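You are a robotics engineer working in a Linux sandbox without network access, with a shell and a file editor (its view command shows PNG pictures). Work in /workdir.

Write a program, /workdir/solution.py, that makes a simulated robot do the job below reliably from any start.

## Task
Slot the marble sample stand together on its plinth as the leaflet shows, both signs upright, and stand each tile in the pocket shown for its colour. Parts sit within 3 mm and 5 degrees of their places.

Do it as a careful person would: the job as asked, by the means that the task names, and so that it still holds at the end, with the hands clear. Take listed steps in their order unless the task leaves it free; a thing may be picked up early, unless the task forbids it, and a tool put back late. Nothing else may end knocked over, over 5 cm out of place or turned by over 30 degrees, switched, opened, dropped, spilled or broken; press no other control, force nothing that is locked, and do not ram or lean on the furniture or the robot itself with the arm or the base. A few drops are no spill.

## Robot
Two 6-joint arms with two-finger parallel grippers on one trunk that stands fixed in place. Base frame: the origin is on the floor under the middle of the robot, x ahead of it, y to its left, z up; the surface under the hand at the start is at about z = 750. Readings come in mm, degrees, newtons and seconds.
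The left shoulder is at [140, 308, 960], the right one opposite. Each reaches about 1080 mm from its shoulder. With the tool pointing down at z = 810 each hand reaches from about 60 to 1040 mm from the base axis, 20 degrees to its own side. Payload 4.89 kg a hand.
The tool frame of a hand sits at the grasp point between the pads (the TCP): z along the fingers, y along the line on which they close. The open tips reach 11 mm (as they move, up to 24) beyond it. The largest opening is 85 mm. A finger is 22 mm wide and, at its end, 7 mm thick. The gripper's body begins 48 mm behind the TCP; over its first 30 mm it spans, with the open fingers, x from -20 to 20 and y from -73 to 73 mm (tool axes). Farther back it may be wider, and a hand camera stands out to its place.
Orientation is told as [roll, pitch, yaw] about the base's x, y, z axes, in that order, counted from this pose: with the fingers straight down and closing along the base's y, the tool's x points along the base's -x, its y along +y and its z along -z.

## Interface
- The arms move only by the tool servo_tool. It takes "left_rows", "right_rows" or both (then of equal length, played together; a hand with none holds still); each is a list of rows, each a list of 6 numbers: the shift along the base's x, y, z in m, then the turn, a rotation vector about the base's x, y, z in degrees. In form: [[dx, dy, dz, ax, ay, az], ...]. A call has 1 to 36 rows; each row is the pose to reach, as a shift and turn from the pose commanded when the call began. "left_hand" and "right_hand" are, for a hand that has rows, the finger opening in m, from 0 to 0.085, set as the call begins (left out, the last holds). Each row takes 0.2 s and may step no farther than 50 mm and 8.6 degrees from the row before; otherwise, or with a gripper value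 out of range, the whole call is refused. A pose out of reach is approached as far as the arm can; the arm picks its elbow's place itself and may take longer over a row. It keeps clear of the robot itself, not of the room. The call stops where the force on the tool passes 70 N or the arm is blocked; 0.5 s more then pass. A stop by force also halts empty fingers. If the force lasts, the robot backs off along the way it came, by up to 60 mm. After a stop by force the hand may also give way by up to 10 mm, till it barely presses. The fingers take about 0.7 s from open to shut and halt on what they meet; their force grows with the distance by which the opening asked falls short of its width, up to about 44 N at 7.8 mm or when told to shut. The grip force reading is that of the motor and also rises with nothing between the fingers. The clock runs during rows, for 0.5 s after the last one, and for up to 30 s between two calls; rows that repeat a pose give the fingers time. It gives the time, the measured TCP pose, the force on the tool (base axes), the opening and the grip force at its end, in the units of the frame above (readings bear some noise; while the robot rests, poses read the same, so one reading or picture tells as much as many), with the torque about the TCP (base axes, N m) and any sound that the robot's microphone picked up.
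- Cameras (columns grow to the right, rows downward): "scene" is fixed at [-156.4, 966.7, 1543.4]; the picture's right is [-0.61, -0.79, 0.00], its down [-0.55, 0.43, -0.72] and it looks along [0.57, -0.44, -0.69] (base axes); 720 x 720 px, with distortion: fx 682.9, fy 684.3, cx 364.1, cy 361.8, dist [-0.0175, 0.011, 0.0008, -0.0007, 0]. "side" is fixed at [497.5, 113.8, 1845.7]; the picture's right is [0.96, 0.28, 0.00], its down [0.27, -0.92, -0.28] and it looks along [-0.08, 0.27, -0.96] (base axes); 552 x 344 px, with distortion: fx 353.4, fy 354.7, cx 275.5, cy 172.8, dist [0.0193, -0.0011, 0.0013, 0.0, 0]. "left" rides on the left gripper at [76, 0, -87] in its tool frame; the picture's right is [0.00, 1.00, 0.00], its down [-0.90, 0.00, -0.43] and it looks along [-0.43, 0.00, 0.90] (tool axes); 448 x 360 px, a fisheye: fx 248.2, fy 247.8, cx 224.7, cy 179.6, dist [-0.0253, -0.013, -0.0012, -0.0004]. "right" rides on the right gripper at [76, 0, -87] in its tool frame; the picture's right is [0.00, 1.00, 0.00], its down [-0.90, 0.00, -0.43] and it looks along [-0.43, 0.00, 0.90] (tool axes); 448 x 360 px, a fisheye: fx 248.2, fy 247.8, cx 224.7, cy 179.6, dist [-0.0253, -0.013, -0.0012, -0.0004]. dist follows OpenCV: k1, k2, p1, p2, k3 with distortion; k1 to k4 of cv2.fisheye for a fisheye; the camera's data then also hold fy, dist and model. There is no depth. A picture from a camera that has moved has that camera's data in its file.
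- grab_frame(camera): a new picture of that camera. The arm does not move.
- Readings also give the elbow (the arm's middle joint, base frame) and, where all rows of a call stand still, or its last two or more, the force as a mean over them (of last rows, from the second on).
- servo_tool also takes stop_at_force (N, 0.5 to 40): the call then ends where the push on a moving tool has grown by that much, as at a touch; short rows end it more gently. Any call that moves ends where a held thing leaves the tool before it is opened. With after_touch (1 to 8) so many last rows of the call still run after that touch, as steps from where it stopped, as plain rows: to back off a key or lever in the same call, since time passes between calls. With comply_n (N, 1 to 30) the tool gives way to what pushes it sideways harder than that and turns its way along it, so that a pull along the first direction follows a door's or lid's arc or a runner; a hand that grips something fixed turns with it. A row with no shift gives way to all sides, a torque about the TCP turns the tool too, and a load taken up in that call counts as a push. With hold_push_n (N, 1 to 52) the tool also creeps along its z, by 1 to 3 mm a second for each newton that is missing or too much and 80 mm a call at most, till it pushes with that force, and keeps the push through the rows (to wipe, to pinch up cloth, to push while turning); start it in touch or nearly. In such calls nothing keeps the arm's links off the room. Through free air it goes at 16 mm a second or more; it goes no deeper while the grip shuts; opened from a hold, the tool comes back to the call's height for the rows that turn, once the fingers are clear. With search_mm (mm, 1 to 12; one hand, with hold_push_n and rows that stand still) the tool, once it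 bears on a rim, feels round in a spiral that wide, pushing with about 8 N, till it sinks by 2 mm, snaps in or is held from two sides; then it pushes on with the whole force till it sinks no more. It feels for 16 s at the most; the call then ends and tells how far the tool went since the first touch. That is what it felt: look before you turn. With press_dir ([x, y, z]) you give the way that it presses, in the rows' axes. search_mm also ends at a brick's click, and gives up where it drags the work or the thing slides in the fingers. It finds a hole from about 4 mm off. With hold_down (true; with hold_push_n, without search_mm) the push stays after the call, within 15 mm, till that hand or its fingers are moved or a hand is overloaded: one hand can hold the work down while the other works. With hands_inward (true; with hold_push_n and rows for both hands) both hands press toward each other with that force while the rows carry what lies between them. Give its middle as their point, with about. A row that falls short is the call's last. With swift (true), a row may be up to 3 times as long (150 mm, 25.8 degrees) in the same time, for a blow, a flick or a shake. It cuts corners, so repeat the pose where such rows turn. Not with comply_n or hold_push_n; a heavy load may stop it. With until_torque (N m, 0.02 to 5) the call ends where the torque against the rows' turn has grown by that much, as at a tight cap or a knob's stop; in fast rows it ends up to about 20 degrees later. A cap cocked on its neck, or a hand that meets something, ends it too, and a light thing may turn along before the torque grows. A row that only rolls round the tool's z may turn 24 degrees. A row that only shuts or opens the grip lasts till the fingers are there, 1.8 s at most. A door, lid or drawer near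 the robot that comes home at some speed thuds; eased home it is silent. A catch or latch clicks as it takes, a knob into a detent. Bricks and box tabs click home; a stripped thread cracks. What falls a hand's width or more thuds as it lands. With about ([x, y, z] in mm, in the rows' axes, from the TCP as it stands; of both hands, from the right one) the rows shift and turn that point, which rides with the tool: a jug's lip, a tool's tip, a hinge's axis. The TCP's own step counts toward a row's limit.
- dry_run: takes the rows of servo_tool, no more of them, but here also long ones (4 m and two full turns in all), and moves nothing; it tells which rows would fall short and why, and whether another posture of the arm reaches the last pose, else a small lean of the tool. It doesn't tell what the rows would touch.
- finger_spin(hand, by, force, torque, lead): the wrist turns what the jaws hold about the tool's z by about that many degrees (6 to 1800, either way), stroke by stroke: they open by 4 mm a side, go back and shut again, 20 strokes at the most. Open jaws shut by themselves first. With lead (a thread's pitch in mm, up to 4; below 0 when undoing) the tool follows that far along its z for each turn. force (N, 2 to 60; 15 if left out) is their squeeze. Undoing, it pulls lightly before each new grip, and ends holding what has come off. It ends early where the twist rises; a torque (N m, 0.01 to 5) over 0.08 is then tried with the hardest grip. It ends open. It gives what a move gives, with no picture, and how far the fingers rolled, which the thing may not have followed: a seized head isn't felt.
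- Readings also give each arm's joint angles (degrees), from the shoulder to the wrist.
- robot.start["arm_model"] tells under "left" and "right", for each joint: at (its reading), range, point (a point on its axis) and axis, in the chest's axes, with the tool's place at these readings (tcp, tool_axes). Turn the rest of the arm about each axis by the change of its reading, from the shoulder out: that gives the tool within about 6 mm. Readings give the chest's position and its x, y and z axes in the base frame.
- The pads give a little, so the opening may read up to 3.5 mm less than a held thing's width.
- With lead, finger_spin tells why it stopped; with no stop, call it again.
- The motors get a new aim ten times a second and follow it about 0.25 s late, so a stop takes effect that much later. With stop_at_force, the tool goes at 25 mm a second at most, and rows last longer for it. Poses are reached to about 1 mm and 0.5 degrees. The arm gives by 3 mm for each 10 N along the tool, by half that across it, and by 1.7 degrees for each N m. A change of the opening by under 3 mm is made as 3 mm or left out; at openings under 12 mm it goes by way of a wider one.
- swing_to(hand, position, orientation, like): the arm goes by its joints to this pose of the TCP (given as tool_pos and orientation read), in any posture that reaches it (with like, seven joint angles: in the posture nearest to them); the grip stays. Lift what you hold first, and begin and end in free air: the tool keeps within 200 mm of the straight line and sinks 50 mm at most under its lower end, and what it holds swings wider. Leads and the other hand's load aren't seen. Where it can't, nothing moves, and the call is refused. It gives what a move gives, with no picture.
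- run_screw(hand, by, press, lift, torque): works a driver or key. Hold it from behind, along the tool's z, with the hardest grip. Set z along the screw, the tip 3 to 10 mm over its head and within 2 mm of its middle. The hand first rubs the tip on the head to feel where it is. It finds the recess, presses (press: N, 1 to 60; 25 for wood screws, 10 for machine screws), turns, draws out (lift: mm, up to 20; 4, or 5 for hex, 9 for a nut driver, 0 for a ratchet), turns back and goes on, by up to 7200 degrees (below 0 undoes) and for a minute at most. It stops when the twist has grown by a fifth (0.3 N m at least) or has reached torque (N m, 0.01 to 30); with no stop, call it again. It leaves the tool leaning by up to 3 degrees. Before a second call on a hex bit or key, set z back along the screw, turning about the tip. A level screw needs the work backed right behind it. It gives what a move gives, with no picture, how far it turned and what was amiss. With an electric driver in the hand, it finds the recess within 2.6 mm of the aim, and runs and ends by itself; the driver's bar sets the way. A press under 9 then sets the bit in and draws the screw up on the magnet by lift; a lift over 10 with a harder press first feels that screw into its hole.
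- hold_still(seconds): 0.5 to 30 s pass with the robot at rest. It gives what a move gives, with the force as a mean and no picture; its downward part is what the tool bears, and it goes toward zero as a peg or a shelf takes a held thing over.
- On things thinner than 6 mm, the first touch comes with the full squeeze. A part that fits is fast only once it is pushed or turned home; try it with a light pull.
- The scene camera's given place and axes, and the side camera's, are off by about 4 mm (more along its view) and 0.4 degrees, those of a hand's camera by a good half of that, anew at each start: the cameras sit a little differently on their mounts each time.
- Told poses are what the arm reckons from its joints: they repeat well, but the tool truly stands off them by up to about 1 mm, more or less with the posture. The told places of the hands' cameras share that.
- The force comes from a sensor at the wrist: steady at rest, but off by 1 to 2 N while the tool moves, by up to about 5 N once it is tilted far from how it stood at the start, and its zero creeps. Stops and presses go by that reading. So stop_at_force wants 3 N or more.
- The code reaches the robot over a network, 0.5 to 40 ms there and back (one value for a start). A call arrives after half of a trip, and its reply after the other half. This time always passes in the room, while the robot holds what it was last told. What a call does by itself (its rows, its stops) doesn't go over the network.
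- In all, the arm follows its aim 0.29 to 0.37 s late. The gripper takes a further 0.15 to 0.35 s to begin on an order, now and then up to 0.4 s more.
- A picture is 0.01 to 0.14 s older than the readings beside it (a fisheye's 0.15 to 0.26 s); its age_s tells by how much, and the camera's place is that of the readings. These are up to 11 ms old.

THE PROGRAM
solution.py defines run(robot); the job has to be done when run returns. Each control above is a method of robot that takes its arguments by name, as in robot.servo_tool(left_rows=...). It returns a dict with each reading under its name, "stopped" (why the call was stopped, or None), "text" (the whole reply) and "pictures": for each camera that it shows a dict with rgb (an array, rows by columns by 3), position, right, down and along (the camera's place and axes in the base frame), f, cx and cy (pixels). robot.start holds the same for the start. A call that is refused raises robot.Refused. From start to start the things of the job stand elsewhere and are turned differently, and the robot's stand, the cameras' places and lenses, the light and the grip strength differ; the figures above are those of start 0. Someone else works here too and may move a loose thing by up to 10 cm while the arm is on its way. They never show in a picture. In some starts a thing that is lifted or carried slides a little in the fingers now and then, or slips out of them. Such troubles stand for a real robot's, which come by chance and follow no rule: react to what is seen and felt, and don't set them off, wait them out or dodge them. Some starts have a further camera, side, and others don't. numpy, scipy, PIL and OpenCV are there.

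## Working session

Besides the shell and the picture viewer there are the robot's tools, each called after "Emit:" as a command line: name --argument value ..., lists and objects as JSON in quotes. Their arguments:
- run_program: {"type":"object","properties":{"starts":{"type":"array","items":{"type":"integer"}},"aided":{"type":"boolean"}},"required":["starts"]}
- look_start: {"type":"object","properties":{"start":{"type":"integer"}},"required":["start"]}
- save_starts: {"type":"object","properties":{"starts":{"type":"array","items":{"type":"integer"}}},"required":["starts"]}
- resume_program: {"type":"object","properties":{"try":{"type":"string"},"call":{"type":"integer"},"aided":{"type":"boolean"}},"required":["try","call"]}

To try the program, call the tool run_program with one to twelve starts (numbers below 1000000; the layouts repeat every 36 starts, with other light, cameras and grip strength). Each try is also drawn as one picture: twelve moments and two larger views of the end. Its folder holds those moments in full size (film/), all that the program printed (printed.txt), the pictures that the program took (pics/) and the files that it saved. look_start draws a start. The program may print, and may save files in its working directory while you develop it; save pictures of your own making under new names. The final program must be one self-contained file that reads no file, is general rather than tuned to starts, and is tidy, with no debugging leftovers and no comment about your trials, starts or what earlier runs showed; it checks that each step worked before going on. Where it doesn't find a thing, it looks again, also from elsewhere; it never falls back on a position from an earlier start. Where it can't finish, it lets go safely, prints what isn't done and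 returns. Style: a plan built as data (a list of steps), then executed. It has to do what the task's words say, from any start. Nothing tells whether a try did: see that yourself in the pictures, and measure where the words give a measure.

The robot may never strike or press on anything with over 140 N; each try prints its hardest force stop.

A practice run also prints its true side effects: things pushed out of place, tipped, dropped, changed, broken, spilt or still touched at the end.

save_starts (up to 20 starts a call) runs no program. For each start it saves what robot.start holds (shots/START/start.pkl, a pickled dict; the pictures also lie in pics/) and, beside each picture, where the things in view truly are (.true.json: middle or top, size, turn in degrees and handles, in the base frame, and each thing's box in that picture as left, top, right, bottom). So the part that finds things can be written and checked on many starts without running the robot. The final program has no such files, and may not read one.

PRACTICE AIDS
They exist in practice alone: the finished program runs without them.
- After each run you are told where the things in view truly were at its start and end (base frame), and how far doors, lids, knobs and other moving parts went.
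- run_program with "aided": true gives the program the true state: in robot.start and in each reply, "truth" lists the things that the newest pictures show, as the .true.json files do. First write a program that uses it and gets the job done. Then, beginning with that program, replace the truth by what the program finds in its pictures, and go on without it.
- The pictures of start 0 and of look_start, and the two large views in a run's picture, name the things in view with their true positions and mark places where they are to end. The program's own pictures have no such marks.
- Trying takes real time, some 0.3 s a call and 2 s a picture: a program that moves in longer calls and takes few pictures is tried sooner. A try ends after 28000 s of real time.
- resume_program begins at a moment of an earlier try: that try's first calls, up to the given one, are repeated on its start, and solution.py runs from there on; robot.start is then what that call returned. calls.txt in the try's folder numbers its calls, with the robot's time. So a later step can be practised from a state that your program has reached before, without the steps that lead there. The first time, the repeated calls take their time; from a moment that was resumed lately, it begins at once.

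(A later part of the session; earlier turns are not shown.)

```bash
cd /workdir && cat src/e_*.py src/g_*.py
```

```text
# ---------------------------------------------------------------- the robot's picture of the table


class World:
    """The things as far as they are known, and safe ways for the arms among them."""

    def __init__(self, robot):
        self.robot, self.random = robot, np.random.default_rng(0)
        self.arms = [Arm(robot, 'left'), Arm(robot, 'right')]
        self.plinth, self.leaflet = Thing('plinth', PLINTH), Thing('leaflet', LEAFLET)
        self.trays = [Thing('tray', kind) for kind in TRAYS]
        self.parts = ([Thing('brass plate', PLATE), Thing('header sign', HEADER)]
                      + [Thing('side', SIDE) for _ in range(2)] + [Thing('rail', RAIL) for _ in range(3)]
                      + [Thing(f'{colour} tile', kind) for colour, kind in TILES.items()])
        self.table = TABLE_Z

    @property
    def things(self):
        return [thing for thing in (self.plinth, self.leaflet, *self.trays, *self.parts) if thing.known]

    @property
    def loose(self):
        return [part for part in self.parts if part.known and part.parent is None]

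    @property
    def unfitted(self):
        return [part for part in self.parts if part.parent is None]

    @property
    def fitted(self):
        return [part for part in self.parts if part.parent is self.plinth]

    @property
    def surveyed(self):
        return all(part.known for part in self.parts)

    @property
    def working(self):
        return [arm for arm in self.arms if arm.calibrated]

    def held(self, arm):
        return next((part for part in self.parts if part.parent is arm), None)

    def other(self, arm):
        return self.arms[1 - self.arms.index(arm)]

    def nearest(self, spot):
        return min(self.arms, key=lambda arm: np.linalg.norm(arm.base - spot))

    def overlaps(self, thing, others, depth=2.5):
        """Whether the thing would be inside one of the others; parts may be sunk in a tray."""
        solids = [other.solids for other in others
                  if not any(a.kind in TRAYS and b.kind.holds for a, b in ((thing, other), (other, thing)))]
        return bool(solids) and clearance(thing.solids, np.vstack(solids)) < -depth

    def bears(self, part):
        """Whether there is something right under the part for it to rest on."""
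        solids = np.vstack([self.slab(self.table)] + [thing.solids for thing in self.things if thing not in (part, self.leaflet)])
        return clearance(part.solids, solids, -(8 if all(tray.known for tray in self.trays) else 20) * Z) < 0

    def resting(self, part):
        """The pose close to the part's own in which it rests flat on the table, on a tray or in a tray's slot, if any."""
        axes, top = part.pose[:3, :3].T, frame((*part.centre[:2], part.heights.max()))
        up = max([*axes, *-axes], key=lambda axis: axis[2])
        flat = top @ frame(rotation=turn(unit(np.cross(up, Z)) * angle_between(up, Z))) @ inverse(top) @ part.pose
        on_tray = [np.all(np.abs(apply(inverse(tray.pose), part.centre)[:2]) < tray.kind.shape.size[:2] / 2 + 10)
                   for tray in self.trays if tray.known]
        levels = [TRAY_TOP - TRAY_SLOT, TRAY_TOP] * (any(on_tray) or len(on_tray) < 2) + [0] * (not any(on_tray))
        rises = self.table + np.array(levels) - apply(flat, part.kind.shape.corners)[:, 2].min()
        rise = min(rises, key=abs)
        return [shifted(flat, rise * Z)] if abs(rise) < 6 and angle_between(up, Z) < 7 else []

    def slab(self, top):
        return blocks([span((-3000, 3000), (-3000, 3000), (0, top))])

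    def scenery(self, *without):
        """The table and the things on it, with room for those that are not found yet."""
        floor = self.table + (0 if all(tray.known for tray in self.trays) else TRAY_TOP)
        return np.vstack([self.slab(floor if self.leaflet.known else self.table + 260)]
                         + [thing.solids for thing in self.things if thing not in without])

    def obstacles(self, arm, without=None, parked=False):
        """Everything that this arm must keep off; parked takes the other arm to be at its home."""
        other = self.other(arm)
        return np.vstack([self.scenery(without, self.held(arm)),
                          other.solids(other.home if parked else other.pose, gripper(FULL_OPENING, 4))])

    def route(self, arm, goal, opening):
        """Rows up, across as low as is safe, and down to the goal; the way down is given apart."""
        start, load, fixed = arm.aim, self.held(arm), self.obstacles(arm)
        hand = np.vstack([gripper(round(opening)), gripper(round(arm.opening))[:10]])
        if load:
            hand = np.vstack([hand, blocks(load.kind.shape.boxes, load.local)])
        top = max([self.table + (0 if self.surveyed else 160)] + [part.heights.max() for part in self.loose])
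        far = np.linalg.norm(goal[:2, 3] - start[:2, 3]) > 40
        below = np.vstack([fixed, self.slab(min(top, self.table + 160))]) if far else fixed

        def free(poses, solids, room):
            sweeps = np.diff(poses[:, :3, 3], axis=0, append=poses[-1:, :3, 3])
            return clearance(arm.solids(poses, hand), solids, sweeps, room + 1).min() > room

        for level in np.arange(min(start[2, 3], goal[2, 3]), self.table + 520, 12):
            ends = [shifted(pose, max(level - pose[2, 3], 0) * Z) for pose in (start, goal)]
            up, down = (np.array([a] + line(a, b, 40)) for a, b in ((start, ends[0]), (ends[1], goal)))
            if not all(np.allclose(arm.within_reach(leg), leg) or free(arm.within_reach(leg), fixed, 0) for leg in (up, down)):
                continue
            for long_way in (False, True):
                across = arm.within_reach(np.array([ends[0]] + swing(*ends, long_way)))
                roll = arm.posture(across)['roll']
                if (np.abs(np.diff(roll)).max() < 60 and arm.slack(across).min() > min(0, *arm.slack(across[[0, -1]])) - 1
                        and free(across, below, (22 if load else 12) if far or gap(*ends)[1] > 10 else 0)):
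                    rows = [*arm.within_reach(up[1:]), *across[1:]], list(arm.within_reach(down[1:]))
                    return [[row for a, b in zip([first] + leg, leg) if sum(gap(a, b)) > 0.01 for row in line(a, b, 49, 8.4)]
                            for first, leg in zip((start, across[-1]), rows)]
        return None

    def park(self, arm):
        if gap(arm.aim, arm.home)[0] > 20:
            way = self.route(arm, arm.home, arm.opening)
            if way is None:
                raise NoWay(f'the {arm.name} arm finds no way back')
            arm.go(way[0] + way[1])

    def travel(self, arm, goal, opening=None, stay_above=False, alone=True):
        """Takes the hand to the goal, or to the safe height over it; if it works alone, the other arm makes way."""
        if alone:
            self.park(self.other(arm))
        way = self.route(arm, goal, arm.opening if opening is None else opening)
        if way is None:
            raise NoWay(f'the {arm.name} arm finds no free way')
        arm.go(way[0] + ([] if stay_above else way[1]), opening, rest=2)
        arm.settle()

    def look(self, arm):
        return View(self.robot.grab_frame(camera=arm.name)['pictures'][arm.name], arm)

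    def viewpoints(self, arm, target, distance, sight=-Z, roll=None):
        """Poses from which the hand's camera sees the target, the best first, each with its cost."""
        tilts = [np.zeros(3)] + [tilt * turn(a * Z) @ X for tilt in (12, 24, 36, 48) for a in range(0, 360, 30)]
        rotations = (turn(tilts)[:, None] @ turn(np.arange(0, 360, 20)[:, None] * Z) @ TOOL_DOWN).reshape(-1, 3, 3)
        lines = rotations @ turn(-15 * Y) @ Z
        poses = frame(target - distance * lines - rotations @ CAMERA_MOUNT[:3, 3], rotations)
        rolls = arm.posture(poses)['roll']
        costs = angle_between(lines, sight) + 0.3 * angle_between(rotations[:, :, 2], -Z)
        costs += 0.08 * np.abs(rolls - arm.posture(arm.aim)['roll']) if roll is None else 0.5 * np.abs(rolls - roll)
        order = np.argsort(costs)
        order = order[arm.slack(poses[order]) > 4][:150]
        fixed = np.vstack([self.obstacles(arm, parked=True), self.slab(self.table + (60 if self.surveyed else 160))])
        room = clearance(arm.solids(poses[order], gripper(FULL_OPENING)), fixed, limit=20) if len(order) else []
        return [(costs[k], poses[k]) for k, spare in zip(order, room) if spare > 15]

    def inspect(self, target, distance, arms=None, **wishes):
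        """A picture of the target by the arm that is best placed for it, or None."""
        options = [(cost + 15 * (gap(arm.aim, arm.home)[0] < 20), arm, pose)
                   for arm in arms or self.working for cost, pose in self.viewpoints(arm, target, distance, **wishes)[:3]]
        for _, arm, pose in sorted(options, key=lambda option: option[0]):
            try:
                self.travel(arm, pose, None if self.held(arm) else FULL_OPENING)
                return self.look(arm)
            except NoWay:
                continue
        return None
# ---------------------------------------------------------------- choosing grips

SMALLEST_PAD, WORST = 110.0, 1e3
BACK_OFF, HAND_OVER_SPARE = 90.0, 16.0


def opening_for(width, spare=4.5):
    return round(max(width + spare, 14.0), 1)


def hand_solids(width):
    """The hand, both shut on a part of that width and just open."""
    return np.vstack([gripper(opening_for(width)), gripper(width)[:10]])


def shows_slide(shape, tool):
    """Whether the hand's camera sees an edge of the held part that runs from one finger's side to the other's."""
    camera = tool @ CAMERA_MOUNT
    points = shape.points[np.abs(shape.tangents @ tool[:3, 1]) > 0.9]
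    _, down, along = apply(inverse(camera), points).T
    points = points[(down > -0.72 * along) & (down < 0.5 * along)]
    return not hidden(blocks(shape.boxes), camera[:3, 3], points).all()


class Grips:
    """The ways to hold a kind of part: tool poses in the part's frame, with their widths and costs."""

    def __init__(self, kind):
        boxes, found = kind.shape.boxes, []
        pad = np.stack(np.meshgrid(np.arange(-10, 11, 2.0), 0, -np.arange(0.5, 37, 1.0)), axis=-1).reshape(-1, 3)
        for axis, spots in kind.holds:
            k = axis.argmax()
            for spot, sign, angle in itertools.product(spots, (-1, 1), np.arange(0, 360, 7.5)):
                way = turn(angle * axis) @ np.roll(axis, 1)
                rotation = np.column_stack([np.cross(sign * axis, way), sign * axis, way])
                points = spot + pad @ rotation.T
                over = np.delete((points[:, None] > boxes[:, 0]) & (points[:, None] < boxes[:, 1]), k, axis=2).all(axis=2)
                lows = np.where(over, boxes[:, 0, k], np.inf).min(axis=1)
                highs = np.where(over, boxes[:, 1, k], -np.inf).max(axis=1)
                width, touching = highs.max() - lows.min(), (lows == lows.min()) & (highs == highs.max())
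                if 0 < width < FULL_OPENING - 10 and 2 * touching.sum() >= SMALLEST_PAD:
                    tip = spot + axis * (lows.min() + width / 2 - spot[k])
                    lever = points[touching].mean(axis=0) - kind.pivot
                    cost = 3 * max(1 - touching.sum() / 220, 0) ** 2 + (np.linalg.norm(np.delete(lever, k)) / 55) ** 2
                    found.append((frame(tip - tip_reach(width) * way, rotation), round(width, 1), cost))
        tools, widths, costs = map(np.array, zip(*found))
        free = np.zeros(len(tools), bool)
        for width in set(widths):
            hand = np.delete(hand_solids(width), [0, 5, 17, 22], axis=0)
            free[widths == width] = clearance(moved(hand, tools[widths == width]), blocks(boxes), limit=2) > 1
        self.tools, self.widths = tools[free], widths[free]
        self.costs = costs[free] + [1.5 * (not shows_slide(kind.shape, tool)) for tool in self.tools]

    def add(self, tool, width):
        nearest = self.widths[np.abs(self.widths - width).argmin()]
        self.tools, self.widths = np.vstack([self.tools, [tool]]), np.append(self.widths, nearest)
        self.costs = np.append(self.costs, 2.0)


@cache
def grips_of(kind):
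    return Grips(kind)


def stand_off(tools, hand, top):
    """The shifts that take the fingers just over a height, as straight up as the plane of the pads allows."""
    fingers, up = moved(hand[:10], tools), unit(Z - tools[..., 2, 1, None] * tools[..., :3, 1])
    rise = np.maximum(top + 8 - (fingers[..., 0, 2] - extents(fingers)[..., 2]).min(axis=-1), 10)
    return up * (rise / np.maximum(up[..., 2], 0.1))[..., None]


def room_down(arm, tools, hand, top, fixed, limit=10.0):
    """The least room that the arm has on its way down to these tool poses at a part whose top is so high."""
    shifts = stand_off(tools, hand, top)
    return np.minimum(clearance(arm.solids(tools, hand), fixed, shifts, limit),
                      clearance(arm.solids(shifted(tools, shifts), hand), fixed, 200 * Z, limit))


@dataclass
class Transfer:
    """One pick and put, with the tool's pose in the part's frame as the hold.

    The target is the part's goal, to be let go so far above it; or a stage; or where the other hand's transfer takes over.
    """
    arm: Arm
    hold: np.ndarray
    width: float
    target: np.ndarray
    cost: float
    final: bool = False
    drop: float = 0.0
    onward: object = None


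class Planner:
    """Finds how to take one part to a goal: at once, or with a change of grip on the way."""

    def __init__(self, world, part):
        self.world, self.part, self.grips = world, part, copy.copy(grips_of(part.kind))
        self.held = np.zeros(len(self.grips.costs), bool)
        if part.parent:
            self.grips.add(inverse(part.local), round(part.parent.holding))
            self.held = np.append(self.held, True)
        self.fixed = {arm: world.obstacles(arm, without=part, parked=True) for arm in world.arms}

    def strain(self, arm, tools):
        """What reach and tilt cost at these tool poses."""
        tilt = angle_between(tools[..., :3, 2], -Z)
        slack = np.minimum(arm.slack(tools), arm.slack(shifted(tools, 40 * Z)) + 1)
        return np.where((slack > 2) & (tilt < 100), (tilt / 42) ** 2 + np.maximum(12 - slack, 0) / 6, WORST)

    def rate(self, arm, pose, so_far):
        """Adds to each grip's cost what it takes to come down to the part at that pose, and to go up again."""
        tools, top = pose @ self.grips.tools, apply(pose, self.part.kind.shape.corners)[:, 2].max()
        costs = so_far + self.strain(arm, tools) + np.where(np.abs(tools[:, 2, 1]) < 0.8, 5 * tools[:, 2, 1] ** 2, WORST)
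        for width in set(self.grips.widths):
            chosen = (self.grips.widths == width) & (costs < WORST)
            if chosen.any():
                room = room_down(arm, tools[chosen], hand_solids(width), top, self.fixed[arm], 5)
                costs[chosen] += np.where(room + self.held[chosen] > 0, 1.5 * (1 - room / 5) ** 2, WORST)
        return costs

    def finishes(self, arm, goal, drops, so_far):
        """For each grip its least cost with the put at the goal, and the target and drop that give it."""
        ways = [(goal @ symmetry, drop) for symmetry in self.part.kind.symmetries for drop in drops]
        costs, back = [], self.world.plinth.pose[:3, 1]
        for target, drop in ways:
            cameras = (target @ self.grips.tools @ CAMERA_MOUNT)[:, :3, 3]
            behind = np.clip((cameras - goal[:3, 3]) @ back / 60, 0, 1)
            turning = gap(target, self.part.pose)[1] / 180 if self.part.parent else 0
            costs.append(self.rate(arm, shifted(target, drop * Z), so_far + 3 * behind + drop / 5 + turning))
        return np.min(costs, axis=0), [ways[k] for k in np.argmin(costs, axis=0)]

    def transfer(self, arm, costs, target):
        best = costs.argmin()
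        return Transfer(arm, self.grips.tools[best], self.grips.widths[best], target, costs[best])

    def bare_spots(self, count=6):
        """Spots on the bare table between the trays, the plinth and the leaflet, the roomiest first."""
        world = self.world
        things = [thing for thing in world.things if thing is not self.part]
        corners = np.vstack([apply(thing.pose, thing.kind.shape.corners) for thing in things if not thing.kind.holds])
        hull = cv2.convexHull(np.float32(corners[corners[:, 2] < world.table + 25, :2]))
        spots = world.plinth.pose[:3, 3] + np.array(grid(15, 24))
        spots = spots[[cv2.pointPolygonTest(hull, tuple(spot[:2]), True) > 15 for spot in spots]]
        posts = beam(spots + Z, spots + 2 * Z, 1, 1, X)[:, None]
        rooms = clearance(posts, np.vstack([thing.solids for thing in things]), 40 * Z, limit=70)
        for _ in range(count):
            best = rooms.argmax()
            if rooms[best] > 15:
                yield spots[best]
            rooms[np.linalg.norm(spots - spots[best], axis=1) < 60] = 0

    def stages(self, picks, puts):
        """Poses in which the part could stand by itself on the bare table, each with its cost; the most hopeful first."""
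        world, grips, spots, found = self.world, self.grips, list(self.bare_spots()), []
        others = np.vstack([thing.solids for thing in world.things if thing is not self.part])
        for rest, tipping in self.part.kind.stands if spots else []:
            poses = np.array([frame(spot, turn(yaw * Z)) @ rest for spot in spots for yaw in range(0, 360, 15)])
            room = clearance(moved(blocks([self.part.kind.shape.bounds]), poses), others, 200 * Z, limit=40)
            blocked = np.abs((rest @ grips.tools)[:, 2, 1]) > 0.5
            for width in set(grips.widths):
                hands = moved(hand_solids(width), rest @ grips.tools[grips.widths == width])
                blocked[grips.widths == width] |= (hands[..., 0, 2] - extents(hands)[..., 2]).min(axis=1) < -0.5

            def hope(ends):
                return np.min([(self.strain(arm, poses[:, None] @ grips.tools[few]) + costs[few] + WORST * blocked[few]).min(axis=1)
                               for arm, costs in ends.items() for few in [np.argsort(costs + WORST * blocked)[:120]]], axis=0)

            costs = (8 / tipping) ** 2 + 2 * (1 - room / 40)
            hopes = costs + hope(picks) + np.minimum(hope(puts), WORST / 2) + world.random.random(len(poses))
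            found += [(hopes[k], poses[k], costs[k]) for k in np.flatnonzero((room > 12) & (hopes < WORST))]
        return [(pose, cost) for _, pose, cost in sorted(found, key=lambda stage: stage[0])]

    def by_stage(self, picks, puts):
        """Transfers to a stage from which a second one can finish; failing that, from which the search can start afresh."""
        options = []
        for pose, cost in self.stages(picks, puts)[:50]:
            first = min((self.transfer(arm, self.rate(arm, pose, costs), pose) for arm, costs in picks.items()),
                        key=lambda transfer: transfer.cost)
            if first.cost < WORST:
                second = min(self.rate(arm, pose, costs).min() for arm, costs in puts.items())
                first.cost += cost + min(second, WORST / 2 + 20 * self.world.random.random())
                options.append(first)
                if sum(option.cost < WORST / 2 for option in options) >= 8:
                    break
        return options

    def shared(self, hold, width):
        """Which grips the other hand can take, and this one can leave, while this one holds the part so."""
        tools, free = self.grips.tools, np.zeros(len(self.held), bool)
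        giver = moved(np.vstack([gripper(width), gripper(opening_for(width, 10))]), hold)
        for own in set(self.grips.widths):
            chosen = self.grips.widths == own
            takers = moved(np.vstack([gripper(own), gripper(opening_for(own, HAND_OVER_SPARE))[:10]]), tools[chosen])
            free[chosen] = np.minimum(clearance(takers, giver, -BACK_OFF * tools[chosen, :3, 2], 5),
                                      clearance(takers, giver, BACK_OFF * hold[:3, 2], 5)) > 4
        return free & (angle_between(tools[:, :3, 2], hold[:3, 2]) > 70)

    def meeting(self, first, second):
        """A pose of the part, in the air over the work, at which both arms can hold it; or None."""
        world, shape = self.world, self.part.kind.shape
        spots = [(*thing.centre[:2], world.table + height) for thing in (world.plinth, *world.trays) if thing.known
                 for height in (180, 240, 300)]
        poses = frame(np.array(spots)[:, None], Rotation.random(3000, random_state=0).as_matrix()).reshape(-1, 4, 4)
        poses = poses @ frame(-shape.centre)
        costs = sum(self.strain(half.arm, poses @ half.hold) for half in (first, second)) + (poses[:, 2, 3] - world.table) / 200
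        for pose in poses[np.argsort(costs)[:min(60, np.count_nonzero(costs < WORST))]]:
            load = blocks(shape.boxes, pose)
            ways = [np.array([pose @ half.hold, pose @ half.hold @ frame(-BACK_OFF * Z)]) for half in (first, second)]
            arms = [half.arm.solids(way, gripper(opening_for(half.width, HAND_OVER_SPARE))) for half, way in zip((first, second), ways)]
            rooms = [clearance(load, self.fixed[first.arm], 200 * Z, 30) - 20, clearance(arms[0][0, -4:], arms[1][0], limit=30) - 20]
            for k, half in enumerate((first, second)):
                rooms += [half.arm.slack(ways[k]).min() - 3, clearance(arms[k], world.scenery(self.part), 200 * Z, 30).min() - 20,
                          clearance(arms[k][1], np.vstack([arms[1 - k][0], load]), 200 * Z, 30) - 15]
            if min(rooms) > 0:
                return pose
        return None

    def by_other_hand(self, picks, puts):
        """Transfers to the other hand, with a grip in which that can set the part on a stage from which it can be fitted."""
        for giver, costs in picks.items():
            for k in np.argsort(costs)[:min(12, np.count_nonzero(costs < WORST)):3]:
                first = Transfer(giver, self.grips.tools[k], self.grips.widths[k], None, costs[k])
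                takes = np.where(self.shared(first.hold, first.width) & ~self.held, self.grips.costs, WORST)
                onward = self.by_stage({self.world.other(giver): takes}, puts)
                for second in sorted(onward, key=lambda transfer: transfer.cost)[:3]:
                    first.target = self.meeting(first, second)
                    if first.target is not None and second.cost < WORST / 2:
                        first.onward, first.cost = second, first.cost + second.cost + 10
                        return [first]
        return []

    def plan(self, goal, drops=(0,)):
        """The next transfer on the way to the goal, or None."""
        part, working, options = self.part, self.world.working, []
        picks = ({part.parent: np.where(self.held, 0, WORST)} if part.parent else
                 {arm: self.rate(arm, part.pose, self.grips.costs) for arm in working})
        picks = {arm: costs for arm, costs in picks.items() if costs.min() < WORST}
        for arm in (arm for arm in picks if arm in working):
            costs, ways = self.finishes(arm, goal, drops, picks[arm] + part.doubt)
            target, drop = ways[costs.argmin()]
            options.append(replace(self.transfer(arm, costs, target), final=True, drop=drop))
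        for enough, search in ((14, self.by_stage), (WORST / 2, self.by_other_hand)):
            if picks and all(option.cost > enough for option in options):
                options += search(picks, {arm: self.finishes(arm, goal, drops, self.grips.costs)[0] for arm in working})
        options = [option for option in options if option.cost < WORST]
        return min(options, key=lambda option: option.cost + 6 * (not option.final), default=None)
```

```bash
cd /workdir && cat src/f_*.py
```

```text
# ---------------------------------------------------------------- finding things

LOOSE = np.array([3, 3, 2, 3, 3, 3])
LEVEL = np.array([3, 3, 0.3, 0.05, 0.05, 3])
MOUNTED = np.array([2.5, 2.5, 2.5, 0.25, 0.25, 0.25])
AS_SEEN = np.array([1.5, 1.5, 0.8, 0.15, 0.15, 0.5])
AS_SETTLED = np.array([1, 1, 0.1, 0.05, 0.05, 0.5])
AS_EXPECTED = np.array([0.3, 0.3, 0.1, 0.05, 0.05, 0.2])
GRIPPED = np.array([0.6, 0.3, 0.6, 0.4, 0.5, 0.4])
SEATED = np.array([0.35, 0.35, 0.02, 0.02, 0.02, 0.15])
CONVINCING, PLAUSIBLE, DOUBTFUL, WORK_RADIUS = 0.55, 0.45, 0.35, 520
SURFACES = (0, TRAY_TOP - TRAY_SLOT, TRAY_TOP, PLINTH_TOP)
ANY_HEIGHT = 10 * SURFACES + tuple(range(0, 130, 3))


def grid(step, count):
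    return [(x, y, 0) for x, y in itertools.product(step * np.arange(-count, count + 1), repeat=2)]


def ring(middle, radius, count):
    return [middle + radius * turn(360 * k / count * Z) @ X for k in range(count)]


def searches(kind, fallen):
    """The attitudes, heights and leans in which to look for a kind of thing; a rail may have toppled off its tray."""
    if fallen:
        return [(kind.rests, SURFACES, 0), (kind.rests, ANY_HEIGHT, 50)]
    if kind is RAIL:
        return [(kind.rests[:2], kind.levels, 0), (kind.rests[:2], kind.levels, 20)]
    return [(kind.rests[:1], kind.levels, 0)]


class Scout:
    """Finds things in pictures and keeps the world up to date."""

    def __init__(self, world):
        self.world, self.vouched = world, None

    def freedom(self, thing):
        return LOOSE if thing.kind.holds or thing.kind is LEAFLET else LEVEL

    def surroundings(self, thing):
        return [thing] + [other for other in self.world.things if other is not thing and other.near(thing, 150)]

    def judge(self, thing, views, freedom):
        """Fits a guess to the pictures and tells how well they bear it out, from 0 to 1."""
        near = self.surroundings(thing)
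        support, length = refine(views, near, {thing: freedom}, (3, 2, 1.5, 1.5))[thing]
        colours, areas = surface(thing, views, near)
        thing.shown = np.median(colours, axis=0)
        return support * length / (length + 30) * np.average(likeness(colours, thing.kind.colour), weights=areas) ** 0.4

    def settle(self, part, views):
        """Fits a loose part to the pictures, resting flat unless they speak against that; gives the merit."""
        def fit(pose, freedom, bonus):
            part.local = pose
            merit = self.judge(part, views, freedom)
            return merit + bonus, merit, part.local, freedom

        fits = [(part.pose, LOOSE, 0)] + [(flat, LEVEL, 0.15) for flat in self.world.resting(part)]
        _, merit, pose, freedom = max((fit(*start) for start in fits), key=lambda result: result[0])
        fits = [fit(pose @ frame(shift * X), freedom, -0.02) for shift in (-15, -10, -5, 5, 10, 15) if part.kind in (RAIL, HEADER)]
        _, merit, part.local, _ = max([(merit, merit, pose, freedom)] + fits, key=lambda result: result[0])
        return merit

    def sightings(self, kind, views, around, radius, fallen):
        """Guesses at things of a kind that are not known yet, each with its merit; fallen ones may lie in any way."""
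        world, found = self.world, []
        taken = [thing for thing in world.things if thing.kind.colour == kind.colour]
        for rests, heights, lean in searches(kind, fallen):
            scored = [pair for rest in rests for pair in
                      Finder(kind, rest, views, np.add(heights, world.table), world.random, taken, lean).search(around, radius)]
            guesses = [Thing('guess', kind, pose) for score, pose in sorted(scored, key=lambda pair: -pair[0]) if score > 0.15]
            guesses = [guess for guess in guesses if not world.overlaps(guess, world.things, 8)]
            found += [(self.judge(guess, views, self.freedom(guess)), guess) for guess in guesses[:4 * min(len(rests), 2)]]
        return [(merit, guess) for merit, guess in found
                if not world.overlaps(guess, world.things, 6) and (not fallen or world.bears(guess))]

    def find(self, wanted, regions, fallen=False):
        """Looks for the wanted things that are not known; each region is pictures, a spot and a radius round it."""
        kinds = dict.fromkeys(thing.kind for thing in wanted if not thing.known)
        seen = [sighting for kind in kinds for region in regions for sighting in self.sightings(kind, *region, fallen)]
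        known = {thing: copy.copy(thing) for thing in wanted if thing.known}
        taken = list(known.values())
        for merit, guess in sorted(seen, key=lambda sighting: -sighting[0]):
            places, filled = (sum(thing.kind.shape is guess.kind.shape for thing in group) for group in (wanted, taken))
            needed = PLAUSIBLE if guess.kind in (LEAFLET, *TRAYS) else CONVINCING
            if merit > needed and filled < places and not self.world.overlaps(guess, taken, 6 if fallen else 2.5):
                taken.append(guess)
        if len(taken) > len(known):
            costs = [[colour_gap(guess.shown, thing.kind.colour) ** 2 - (known.get(thing) is guess)
                      if guess.kind.shape is thing.kind.shape else 1e6 for thing in wanted] for guess in taken]
            for thing in wanted:
                thing.local = None
            for i, j in zip(*linear_sum_assignment(costs)):
                wanted[j].local, wanted[j].shown = taken[i].pose, taken[i].shown
            return self.find(wanted, regions, fallen)
        return all(thing.known for thing in wanted)

    def forget_absent(self, things, views):
        """Forgets those of the things that ought to show plainly in the pictures and don't, and gives them."""
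        fits = refine(views, self.world.things, {thing: AS_EXPECTED for thing in things}, (1.5, 1.5)) if things else {}
        absent = [thing for thing in things if fits[thing][0] < 0.2 and fits[thing][1] > 150]
        for thing in absent:
            thing.forget()
        return absent

    def views_of(self, spot, heading, distance=320, slant=0.3, arms=None):
        """Two pictures of a spot, from opposite sides."""
        aside = slant * turn(heading * Z) @ X
        views = [self.world.inspect(spot, distance, arms, sight=unit(sign * aside - Z)) for sign in (-1, 1)]
        return [view for view in views if view]

    def seek(self, around):
        """Looks for lost parts at a spot, then round it, then all over the work; a closer look must bear out each find."""
        world = self.world
        around = np.array([*around[:2], world.table + 20])
        spots = [around, around, *ring(around, 170, 5), *(thing.centre for thing in (*world.trays, world.plinth) if thing.known)]
        for spot in (spot for spot in spots if np.linalg.norm(spot - world.plinth.centre) < WORK_RADIUS):
            heading = world.random.uniform(0, 180)
            views = self.views_of(spot, heading)
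            self.forget_absent(world.loose + [tray for tray in world.trays if tray.known], views)
            lost = [part for part in world.unfitted if not part.known]
            self.find(world.trays, [(views, spot, 250)])
            self.find(world.unfitted, [(views, spot, 250)], fallen=True)
            for part in (part for part in lost if part.known):
                close = self.views_of(part.centre, heading + 90, 240, 0.5)
                part.pictures = views + close
                self.settle(part, part.pictures)
                if self.judge(part, close, AS_SEEN) < PLAUSIBLE:
                    part.local = None
            if world.surveyed:
                return

    def best_fit(self, kind, view, poses, shifts):
        """The pose that suits one picture best, of those reached from some poses with some shifts in their own axes."""
        guesses = [Thing('guess', kind, pose @ frame(shift)) for pose in poses for shift in shifts]

        def support(guess):
            return refine([view], [guess], {guess: LOOSE}, (3, 2, 1.5, 1.5))[guess][0]

        return max(guesses, key=support).pose

    def adjust(self, views):
        """Fits the cameras' mounts and all that is known to the pictures at once."""
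        freedom = {thing: self.freedom(thing) for thing in self.world.things}
        self.world.plinth.local[2, 3] = self.world.table
        refine(views, list(freedom), freedom | {view.camera: MOUNTED / 3 for view in views}, (3, 2, 1.5, 1.5))

    def calibrate(self, arm, views):
        """Finds how the hand's camera sits and what colour cast it has, from its pictures of the plinth."""
        plinth, corners = self.world.plinth, PLINTH.shape.corners
        seen = [inverse(view.pose) @ self.best_fit(PLINTH, view, [plinth.pose], grid(4, 2)) for view in views]
        doubts = np.concatenate([MOUNTED, LEVEL / (10 if self.world.working else 1)])

        def changed(change):
            return [frame(pose[:3, 3] + part[:3], turn(part[3:]) @ pose[:3, :3])
                    for pose, part in zip((CAMERA_MOUNT, plinth.pose), (change * doubts).reshape(2, 6))]

        def errors(change):
            mount, pose = changed(change)
            misses = [apply(view.tool @ mount @ local, corners) - apply(pose, corners) for view, local in zip(views, seen)]
            return np.concatenate([np.ravel(misses * np.array([1, 1, 0.4])), change])

        arm.camera.local, plinth.local = changed(least_squares(errors, np.zeros(12)).x)
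        gain = PLINTH.colour / np.median(surface(plinth, views, [plinth])[0], axis=0).clip(1)
        arm.balance, arm.calibrated = np.clip(gain / gain.mean(), 0.8, 1.25), True
        for view in views:
            view.rgb *= np.float32(arm.balance)

    def overview(self, arm, spot, rolls=(-60, 70), distance=430):
        views = [self.world.inspect(spot, distance, [arm], roll=roll) for roll in rolls]
        return [view for view in views if view]

    def find_plinth(self):
        """Finds the plinth, first where the fixed cameras show it; gives the pictures that the hand took of it."""
        world, pictures = self.world, self.world.robot.start['pictures']
        middle = np.array([600, 0, world.table])
        scored = [pair for name in ('scene', 'side') if name in pictures for pair in
                  Finder(PLINTH, PLINTH.rests[0], [View(pictures[name])], [world.table], world.random).search(middle, 900)[:1]]
        for spot in [pose[:3, 3] for score, pose in scored if score > 0.25] + [middle + y * Y for y in (0, 350, -350)]:
            arm = world.nearest(spot)
            views = self.overview(arm, spot)
            if any(self.find([world.plinth], [([view], spot, 350)]) for view in views):
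                self.calibrate(arm, views)
                world.plinth.local = None
                if self.find([world.plinth], [(views, spot, 350)]):
                    return views
        raise Trouble('the plinth is not to be seen')

    def wooden_patches(self, views):
        """The middles of the two places round the plinth that look most like a tray."""
        steps = np.arange(-560.0, 561, 10)
        offsets = np.stack(np.broadcast_arrays(steps[:, None], steps, TRAY_TOP - PLINTH_TOP / 2), axis=-1)
        wood, seen = np.zeros((2, len(steps), len(steps)))
        for view in views:
            pixels = view.project(self.world.plinth.centre + offsets)
            wood += view.framed(pixels) * likeness(view.colours(pixels), TRAYS[0].colour)
            seen += view.framed(pixels)
        wood = cv2.GaussianBlur(wood / np.maximum(seen, 1), (0, 0), 7) * (np.linalg.norm(offsets, axis=-1) < 440)
        for _ in TRAYS:
            best = offsets[np.unravel_index(wood.argmax(), wood.shape)]
            wood[np.linalg.norm(offsets - best, axis=-1) < 330] = 0
            yield self.world.plinth.centre + best

    def survey(self):
        """Finds the plinth, the leaflet, the trays and the parts."""
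        world = self.world
        views = self.find_plinth()
        centre, regions = world.plinth.centre, []
        for spot in [None, *ring(centre, 130, 4)]:
            views += [] if spot is None else self.overview(world.nearest(centre), spot, [0])
            if self.find([world.leaflet], [(views, centre, 480)]):
                break
        else:
            raise Trouble('the leaflet is not to be seen')
        for spot in sorted(self.wooden_patches(views), key=lambda spot: not world.nearest(spot).calibrated):
            arm = world.nearest(spot)
            if not arm.calibrated:
                own = self.overview(arm, centre)
                self.calibrate(arm, own)
                views += own
            close = self.views_of(spot, 90 + np.degrees(np.arctan2(*(spot - centre)[1::-1])), arms=[arm])
            regions.append((views[:2] + close, spot, 280))
            views += close
        self.adjust(views)
        self.find(world.parts, regions)
        self.find(world.trays, [(pictures, spot, 120) for pictures, spot, _ in regions])
        for _, spot, _ in regions:
            if not world.surveyed:
                self.seek(spot)
        for arm in sorted(world.working, key=lambda arm: arm is world.nearest(centre)):
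            views += self.overview(arm, centre, (75, -75), 215)
        self.adjust(views)
        for part in world.loose:
            part.pictures = [view for view in views if view.framed(view.project(part.centre))]
            self.settle(part, part.pictures)

    def read_leaflet(self):
        """The colours of the tiles in the leaflet's view from above, in rows from the front."""
        world, leaflet, names = self.world, self.world.leaflet, list(TILES)
        cells = CHART_SCALE * np.array([[(x + along, y + SIDE_Y, 0) for along in (-12, -6, 0, 6, 12)]
                                        for y, _ in SEATS for x in POCKETS_X])
        for distance, aside in ((240, 0), (280, 0.3), (280, -0.3), (330, 0)):
            spot = leaflet.pose[:3, 3]
            view = world.inspect(spot, distance, sight=unit(aside * leaflet.pose[:3, 0] - leaflet.pose[:3, 2] - Z))
            if view is None:
                continue
            found = Finder(LEAFLET, LEAFLET.rests[0], [view], [world.table + LEAFLET_FOOT], world.random).search(leaflet.centre, 150)
            leaflet.put(self.best_fit(LEAFLET, view, [leaflet.pose] + [pose for _, pose in found[:2]], grid(6, 1)))
            colours = np.median(view.colours(view.project(apply(leaflet.pose, cells))), axis=1)
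            gaps = np.array([[colour_gap(colour, TILES[name].colour) for name in names] for colour in colours])
            cell, order = linear_sum_assignment(gaps ** 2)
            if np.count_nonzero(gaps.argmin(axis=1) == order) >= 8 and gaps[cell, order].max() < 6:
                return np.take(names, order).reshape(len(SEATS), -1).tolist()
        raise Trouble('the leaflet cannot be read')

    def find_missing(self):
        for part in self.world.unfitted:
            if not part.known and part.last_seen is not None:
                self.seek(part.last_seen)

    def confirm(self, part, views):
        """Fits a loose part to new pictures too, and makes sure from the last one that neither it nor a neighbour has gone."""
        self.settle(part, part.pictures + views)
        self.judge(part, views, AS_SETTLED)
        gone = self.forget_absent([other for other in self.world.loose if other is not part and other.near(part, 30)], views[-1:])
        if refine(views[-1:], self.surroundings(part), {part: AS_EXPECTED}, (2, 1.5, 1.5))[part][0] < DOUBTFUL:
            part.forget()
            gone.append(part)
        if gone:
            raise Changed(f'the {gone[-1].name} is not where it was')

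    def fit_stand(self, views, pose):
        """Fits the plinth, from this pose on, and the parts on it to the pictures; tells how well they match."""
        world = self.world
        world.plinth.local = frame((*pose[:2, 3], world.table), turn(np.degrees(np.arctan2(*pose[1::-1, 0])) * Z))
        fits = refine(views, world.things, {world.plinth: AS_SEEN} | {part: SEATED for part in world.fitted})
        supports, lengths = np.transpose([fits[thing] for thing in (world.plinth, *world.fitted)])
        return supports @ lengths / (lengths.sum() + 30)

    def follow_stand(self, view):
        """Fits the stand to the picture; if it does not show there, it is looked for from above."""
        world, plinth = self.world, self.world.plinth
        before, layout = plinth.pose, [part.local for part in world.fitted]

        def merit(views, pose):
            for part, local in zip(world.fitted, layout):
                part.local = local
            return self.fit_stand(views, pose)

        if merit([view], before) > DOUBTFUL or self.vouched == len(layout):
            return
        views = self.views_of(plinth.centre, world.random.uniform(0, 180))
        found = Finder(PLINTH, PLINTH.rests[0], views, [world.table], world.random).search(plinth.centre, 200)
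        guesses = [before @ frame(shift) for shift in grid(6, 1)] + [pose @ turned for _, pose in found
                                                                     for turned in (np.eye(4), frame(rotation=turn(180 * Z)))]
        if merit(views, max(guesses, key=lambda pose: merit(views, pose))) < DOUBTFUL:
            plinth.local = before
        if max(gap(plinth.pose, before)) < 3:
            self.vouched = len(layout)
        raise Changed('the stand did not show where it was expected')

    def follow_held(self, view, part):
        """Fits the held part to the picture: as it was gripped, unless it shows clearly that it has slid or swung."""
        gripped, pads, near = part.local, frame((0, 0, tip_reach(part.parent.holding) - 10)), self.surroundings(part)
        down = -part.parent.pose[2, :3] * (1, 0, 1)
        ways = np.array([[*4 * down, 0, 0, 0], [*np.cross(pads[:3, 3], np.radians(2 * Y)), *2 * Y]])
        part.shown = np.median(surface(part, [view], near)[0], axis=0).clip(1)

        def fit(pose, freedom, radii):
            part.local = pose
            support, length = refine([view], near, {part: freedom}, radii)[part]
            distance, angle = gap(part.local @ inverse(gripped) @ pads, pads)
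            return support * length / (length + 30) - 0.006 * distance - 0.012 * angle, part.local

        slides = [shifted(pads, slide * down) @ frame(rotation=turn(angle * Y)) @ inverse(pads) @ gripped
                  for slide, angle in itertools.product((-5, 0, 5, 10, 15), (-10, -5, 0, 5, 10))]
        loose, slid = max((fit(pose, np.diag(GRIPPED ** 2) + ways.T @ ways, (7, 4, 2, 1.5, 1.5)) for pose in slides),
                          key=lambda pair: pair[0])
        firm, part.local = fit(gripped, GRIPPED, (3, 2, 1.5, 1.5))
        if loose > max(firm + 0.08, 0.4):
            part.local = slid
        return max(loose, firm)

    def check_seat(self, step, views):
        """Whether the step's part shows at its place rather than caught on a rim; None if neither is sure."""
        world, part, expected, fits = self.world, step.part, step.part.local, []
        for rises in [(0, 0)] + [ends for rim in step.rims for ends in ((rim, rim), (0, rim), (rim, 0))]:
            part.local = nudged(expected, step.points, np.outer(rises, Z))
            merit = self.judge(part, views, LOOSE / 2)
            distance, angle = gap(*(pose @ frame(part.kind.shape.centre) for pose in (part.local, step.place)))
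            fits.append((merit, distance < 2.5 and angle < 4))
        merit, seated = max(fits, key=lambda fit: fit[0] + 0.06 * fit[1])
        part.local = expected
        if seated and merit > DOUBTFUL:
            self.fit_stand(views, world.plinth.pose)
            return True
        return False if merit > CONVINCING else None

    def seated(self, step, view=None):
        """Checks a part that has been let go, from other sides if need be; one that is not seated has to be found again."""
        world, part, verdicts = self.world, step.part, []
        face = part.pose[:3, part.kind.shape.size.argmin()]
        face = face * np.sign(face @ (part.centre - world.nearest(part.centre).base))
        looks = (world.inspect(part.centre, 220, sight=unit(turn(angle * Z) @ face * 0.7 - Z)) for angle in (0, 180, 60))
        for view in filter(None, itertools.chain([view], looks)):
            self.follow_stand(view)
            verdicts.append(self.check_seat(step, [view]))
            if verdicts[-1] or verdicts.count(False) == 2:
                break
        if not any(verdicts):
            part.forget()
        return any(verdicts)
```

```bash
cd /workdir && cat src/h_*.py src/i_*.py src/j_*.py
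```

```text
# ---------------------------------------------------------------- the plan


@dataclass(eq=False)
class Step:
    """One part to fit. Its place is told from the plinth; rims are the heights above it at which it can catch.

    It bears on the parts of earlier steps (or on the plinth, for None) at the two points given with them.
    """
    label: str
    kind: Kind
    place: np.ndarray
    rims: tuple
    bearings: tuple
    drops: tuple = (0,)
    part: Thing = None

    @property
    def points(self):
        return np.array([point for _, point in self.bearings])


def make_plan(colours):
    """The steps in the leaflet's order; colours holds the tiles' names in rows from the front."""
    foot = PLINTH_TOP - SIDE_SLOT
    plate = Step('the brass plate', PLATE, frame((0, PLATE_Y, PLINTH_TOP - PLATE_SLOT)), (PLATE_SLOT,),
                 ((None, -40 * X), (None, 40 * X)))
    sides = [Step(f'the {name} side', SIDE, frame((x, SIDE_Y, foot)), (SIDE_SLOT,), ((None, -60 * Y), (None, 60 * Y)))
             for name, x in (('left', -SIDE_X), ('right', SIDE_X))]
    on_sides = ((sides[0], -SIDE_X * X), (sides[1], SIDE_X * X))
    rails = [Step(f'the {name} rail', RAIL, frame((0, SIDE_Y + y, foot + z - NOTCH)), (2 * NOTCH, NOTCH), on_sides)
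             for name, (y, z) in zip(('front', 'middle', 'back'), SEATS)]
    header = Step('the header sign', HEADER, frame((0, SIDE_Y + FORK[0], foot + FORK[1] - NOTCH)),
                  (SIDE.shape.size[2] - FORK[1] + NOTCH, NOTCH), on_sides)
    tiles = [Step(f'the {row[k]} tile', TILES[row[k]], rail.place @ frame((POCKETS_X[k], 0, RAIL.shape.size[2] - POCKET)),
                  (POCKET,), ((rail, -25 * X), (rail, 25 * X)), drops=(0, 4, 8))
             for rail, row in zip(rails[::-1], colours[::-1]) for k in (0, 2, 1)]
    return [plate, *sides, *rails, header, *tiles]
# ---------------------------------------------------------------- doing the steps

ABOVE, CAUGHT = 3.0, 1.2
HOPS = (0, 0.8, -0.8, 1.7, -1.7)
TRIES, FACE_ON = 18, 40.0


class Fitter:
    """Carries out the steps of a plan, and checks each before the next."""

    def __init__(self, world, scout):
        self.world, self.scout = world, scout

    def goal(self, step):
        """The step's place, shifted and turned with the parts that it bears on."""
        points = step.points
        shifts = np.array([apply(inverse(step.place) @ (other.part.local @ inverse(other.place) if other else np.eye(4))
                                 @ step.place, point) - point for other, point in step.bearings])
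        return nudged(self.world.plinth.pose @ step.place, points, shifts * (1, 1, 0))

    def choose(self, step):
        """The part that is easiest to take to the step's place, and its next transfer."""
        world = self.world
        self.scout.find_missing()
        parts = [part for part in world.parts if part.kind is step.kind and part.known and part.parent is not world.plinth]
        parts = [part for part in parts if part.parent] or parts
        options = [(Planner(world, part).plan(self.goal(step), step.drops), part) for part in parts]
        options = [option for option in options if option[0]]
        if not options:
            for part in parts:
                if part.parent is None:
                    part.forget()
            raise NoWay(f'no way is found to take {step.label}')
        transfer, part = min(options, key=lambda option: option[0].cost)
        if transfer.final:
            symmetry = inverse(self.goal(step)) @ transfer.target
            part.local = part.local @ inverse(symmetry)
            transfer.hold, transfer.target = symmetry @ transfer.hold, self.goal(step)
        return part, transfer

    def roomy_opening(self, arm, part, tool, width):
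        """The opening that leaves most room between the part and its neighbours, for the way down or up."""
        fixed = self.world.obstacles(arm, without=part, parked=True)
        openings = [opening_for(width, spare) for spare in (4.5, 7, 10, 14, 19, 24)]
        rooms = np.minimum.accumulate([room_down(arm, tool, gripper(opening), part.heights.max(), fixed) for opening in openings])
        if rooms[0] < -1:
            raise Changed(f'there is no room for the hand at the {part.name}')
        return max(zip(np.minimum(rooms + 1, (np.array(openings) - width) / 2).round(1), openings))[1]

    def clear_of(self, part, tool, opening):
        """The tool's pose raised till the fingers are just over the part."""
        return shifted(tool, stand_off(tool, gripper(opening), part.heights.max()))

    def seize(self, part, transfer, rows, opening):
        """Takes the open hand along the rows, feeling for obstacles, and shuts it on the part; goes back if that fails."""
        arm, start = transfer.arm, transfer.arm.aim
        try:
            arm.go(rows, opening, rest=1, stop_at_force=7)
            miss = inverse(arm.pose) @ part.pose @ transfer.hold
            arm.go([], max(transfer.width - 10, 0))
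            if not -4.5 < arm.opening - transfer.width < 2:
                raise Trouble(f'the fingers did not close on the {part.name}')
        except Trouble:
            arm.play([], opening)
            arm.play(line(arm.aim, start, 15))
            raise
        part.put(arm.pose @ frame(miss[:3, 3] * (1, 0, 1), turn(turn_of(miss) * Y)) @ inverse(transfer.hold), arm)
        arm.holding = arm.opening

    def pick(self, part, transfer):
        """Looks at the part twice on the way down, grips it and eases it up."""
        world, arm, views = self.world, transfer.arm, []
        for high in (True, False, None):
            grasp = part.pose @ transfer.hold
            opening = self.roomy_opening(arm, part, grasp, transfer.width)
            over = self.clear_of(part, grasp, opening)
            if high is not None:
                world.travel(arm, over, opening, stay_above=high)
                views.append(world.look(arm))
                self.scout.confirm(part, views)
        try:
            self.seize(part, transfer, line(arm.aim, over) + line(over, grasp, 5), opening)
        except Trouble:
            part.forget()
            raise
        arm.go([shifted(arm.aim, height * Z) for height in (2, 5, 9, 14)])

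    def hand_over(self, part, transfer):
        """Holds the part out, lets the other hand take it, and draws back."""
        world, giver, taker = self.world, part.parent, transfer.onward.arm
        world.travel(giver, transfer.target @ inverse(part.local))
        self.scout.follow_held(world.look(giver), part)
        grasp, opening = part.pose @ transfer.onward.hold, opening_for(transfer.onward.width, HAND_OVER_SPARE)
        world.travel(taker, grasp @ frame(-BACK_OFF * Z), opening, alone=False)
        self.seize(part, transfer.onward, line(taker.aim, grasp, 5), opening)
        part.doubt = WORST / 4
        giver.go([], opening_for(giver.holding, 10))
        giver.go(line(giver.aim, giver.aim @ frame(-BACK_OFF * Z), 15))

    def bring(self, part, goal, height, to_stand):
        """Takes the held part to a height over its goal, looking twice; goal gives the pose as it is known by then."""
        arm = part.parent
        for high in (True, False):
            planned = goal() @ inverse(part.local)
            self.world.travel(arm, shifted(planned, (height + 2) * Z), stay_above=high)
            view = self.world.look(arm)
            self.scout.follow_held(view, part)
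            if to_stand:
                self.scout.follow_stand(view)
            if max(gap(goal() @ inverse(part.local), planned)) > 4:
                raise Changed(f'the {part.name} has slid, or its place has moved')

    def resisted(self, arm, unloaded, points):
        """How far the arm gives at these points under the push that it feels."""
        force, moment = arm.force - unloaded[0], arm.moment - unloaded[1]
        return (0.3 * force[2] + np.cross(np.radians(1.7 * moment), points - arm.pose[:3, 3])[:, 2]).max()

    def insert(self, step, part, drop):
        """Lowers the held part past each rim; where it catches, it is rocked about, then set on a little aside.

        Gives the height at which it is stuck, or None if it has gone in.
        """
        arm, goal, points = part.parent, self.goal(step), step.points
        shifts, unloaded = np.tile((step.rims[0] + ABOVE) * Z, (2, 1)), (arm.force, arm.moment)

        def tool(shifts):
            return nudged(goal, points, shifts) @ inverse(part.local)

        def pass_gate(rim, depth, ends):
            lowered = np.isin(range(2), ends)[:, None]
            circles = [radius * turn(45 * k * Z) @ X for radius in (1.6, 2.6) for k in range(8)]
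            for hop in HOPS:
                over, under = (np.where(lowered, shifts * (1, 1, 0) + height * Z, shifts) + hop * X
                               for height in (rim + ABOVE, max(rim - depth, drop)))
                start = over if hop else np.minimum(over, shifts)
                lift = [tool(over - hop * X), tool(over)] if hop else []
                for rows in (lift + [tool(start)] + line(tool(start), tool(under), 2),
                             [tool(under + lowered * circle) for circle in circles] + [tool(under)]):
                    arm.go(rows, rest=2)
                    if self.resisted(arm, unloaded, apply(goal, points[ends])) < CAUGHT:
                        shifts[:] = under
                        return True
            return False

        both = np.argsort(np.linalg.norm(apply(part.local, points), axis=1))
        groups = [both] if step.bearings[0][0] is step.bearings[1][0] else [both[:1], both[1:]]
        for rim in step.rims:
            if not all(pass_gate(rim, depth, ends) for depth, ends in [(3, ends) for ends in groups] + [(5.5, both)]):
                arm.go(line(arm.aim, tool(shifts * (1, 1, 0) + (rim + 1) * Z), 2), rest=2)
                return rim
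        arm.go(line(arm.aim, tool(shifts * (1, 1, 0) + (drop or -0.5) * Z), 2), rest=2)
        self.resisted(arm, unloaded, apply(goal, points))
        return None

    def let_go(self, part, pose, parent=None):
        arm = part.parent
        try:
            opening = self.roomy_opening(arm, part, arm.aim, arm.holding)
        except Changed:
            opening = opening_for(arm.holding)
        arm.go([], opening)
        part.put(pose, parent)
        arm.go(line(arm.aim, self.clear_of(part, arm.aim, opening), 10), rest=2)
        arm.settle()

    def set_down(self, part, target):
        """Puts the held part on the bare table."""
        arm = part.parent
        self.bring(part, lambda: target, 8, to_stand=False)
        arm.play(line(arm.aim, shifted(target, -3 * Z) @ inverse(part.local), 1), rest=2, stop_at_force=3)
        self.let_go(part, target)

    def put(self, step, part, drop):
        arm = part.parent
        self.bring(part, lambda: self.goal(step), step.rims[0] + ABOVE + 2, to_stand=True)
        stuck = self.insert(step, part, drop)
        self.scout.follow_held(self.world.look(arm), part)
        distance, angle = gap(part.pose, shifted(self.goal(step), (stuck or drop) * Z))
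        if stuck == step.rims[0] or distance > 5 or angle > 5:
            arm.go(line(arm.aim, shifted(arm.aim, (step.rims[0] + 12 - (stuck or drop)) * Z), 3))
            part.doubt += 10
            raise Trouble(f'{step.label} does not go in')
        step.part = part
        self.let_go(part, self.goal(step), self.world.plinth)

    def recover(self):
        """After trouble, finds out whether the hands still hold their parts."""
        for arm in self.world.arms:
            part = self.world.held(arm)
            if part:
                arm.play([], rest=2)
                if arm.opening < arm.holding - 2:
                    part.forget()

    def fit(self, step):
        for _ in range(TRIES):
            try:
                view = None
                if step.part not in self.world.fitted:
                    part, transfer = self.choose(step)
                    if part.parent is None:
                        self.pick(part, transfer)
                    if transfer.onward:
                        self.hand_over(part, transfer)
                        continue
                    if not transfer.final:
                        self.set_down(part, transfer.target)
                        continue
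                    self.put(step, part, transfer.drop)
                    if transfer.width > FACE_ON:
                        view = self.world.look(transfer.arm)
                if self.scout.seated(step, view):
                    return
                print(f'{step.label} does not sit in its place')
            except Trouble as trouble:
                print(f'{step.label}: {trouble}')
                self.recover()
        step.part = None
        raise Trouble(f'{step.label} could not be fitted')

    def review(self, plan):
        """Looks over the finished stand, and gives the steps to check or do again; parts that bear others are left."""
        world, scout = self.world, self.scout
        back = world.plinth.pose[:3, 1]
        views = [world.inspect(world.plinth.centre + 60 * Z, 300, sight=unit(turn(angle * Z) @ back * 0.6 - Z))
                 for angle in (-50, 50)]
        views = [view for view in views if view]
        scout.fit_stand(views, world.plinth.pose)
        bearing = {other for step in plan for other, _ in step.bearings}
        return [step for step in plan if not scout.check_seat(step, views) and step not in bearing]

    def withdraw(self):
        """Sets down what is still held and takes the hands away."""
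        world = self.world
        for arm in world.arms:
            part = world.held(arm)
            for spot in Planner(world, part).bare_spots() if part else []:
                try:
                    self.set_down(part, shifted(part.pose, spot - (*part.centre[:2], part.heights.min())))
                    break
                except Trouble:
                    self.recover()
                    if not world.held(arm):
                        break
        for arm in sorted(world.arms, key=lambda arm: gap(arm.aim, arm.home)[0]):
            try:
                world.park(arm)
            except Trouble as trouble:
                print(trouble)
def run(robot):
    world = World(robot)
    scout = Scout(world)
    fitter, plan = Fitter(world, scout), []
    try:
        scout.survey()
        plan = make_plan(scout.read_leaflet())
        for step in plan:
            fitter.fit(step)
        for step in fitter.review(plan):
            fitter.fit(step)
    except (Trouble, robot.Refused) as trouble:
        print(trouble)
    fitter.withdraw()
    undone = [step.label for step in plan if step.part not in world.fitted]
    print('Not done: ' + (', '.join(undone) or 'the whole stand') if undone or not plan else 'The stand is complete.')
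```

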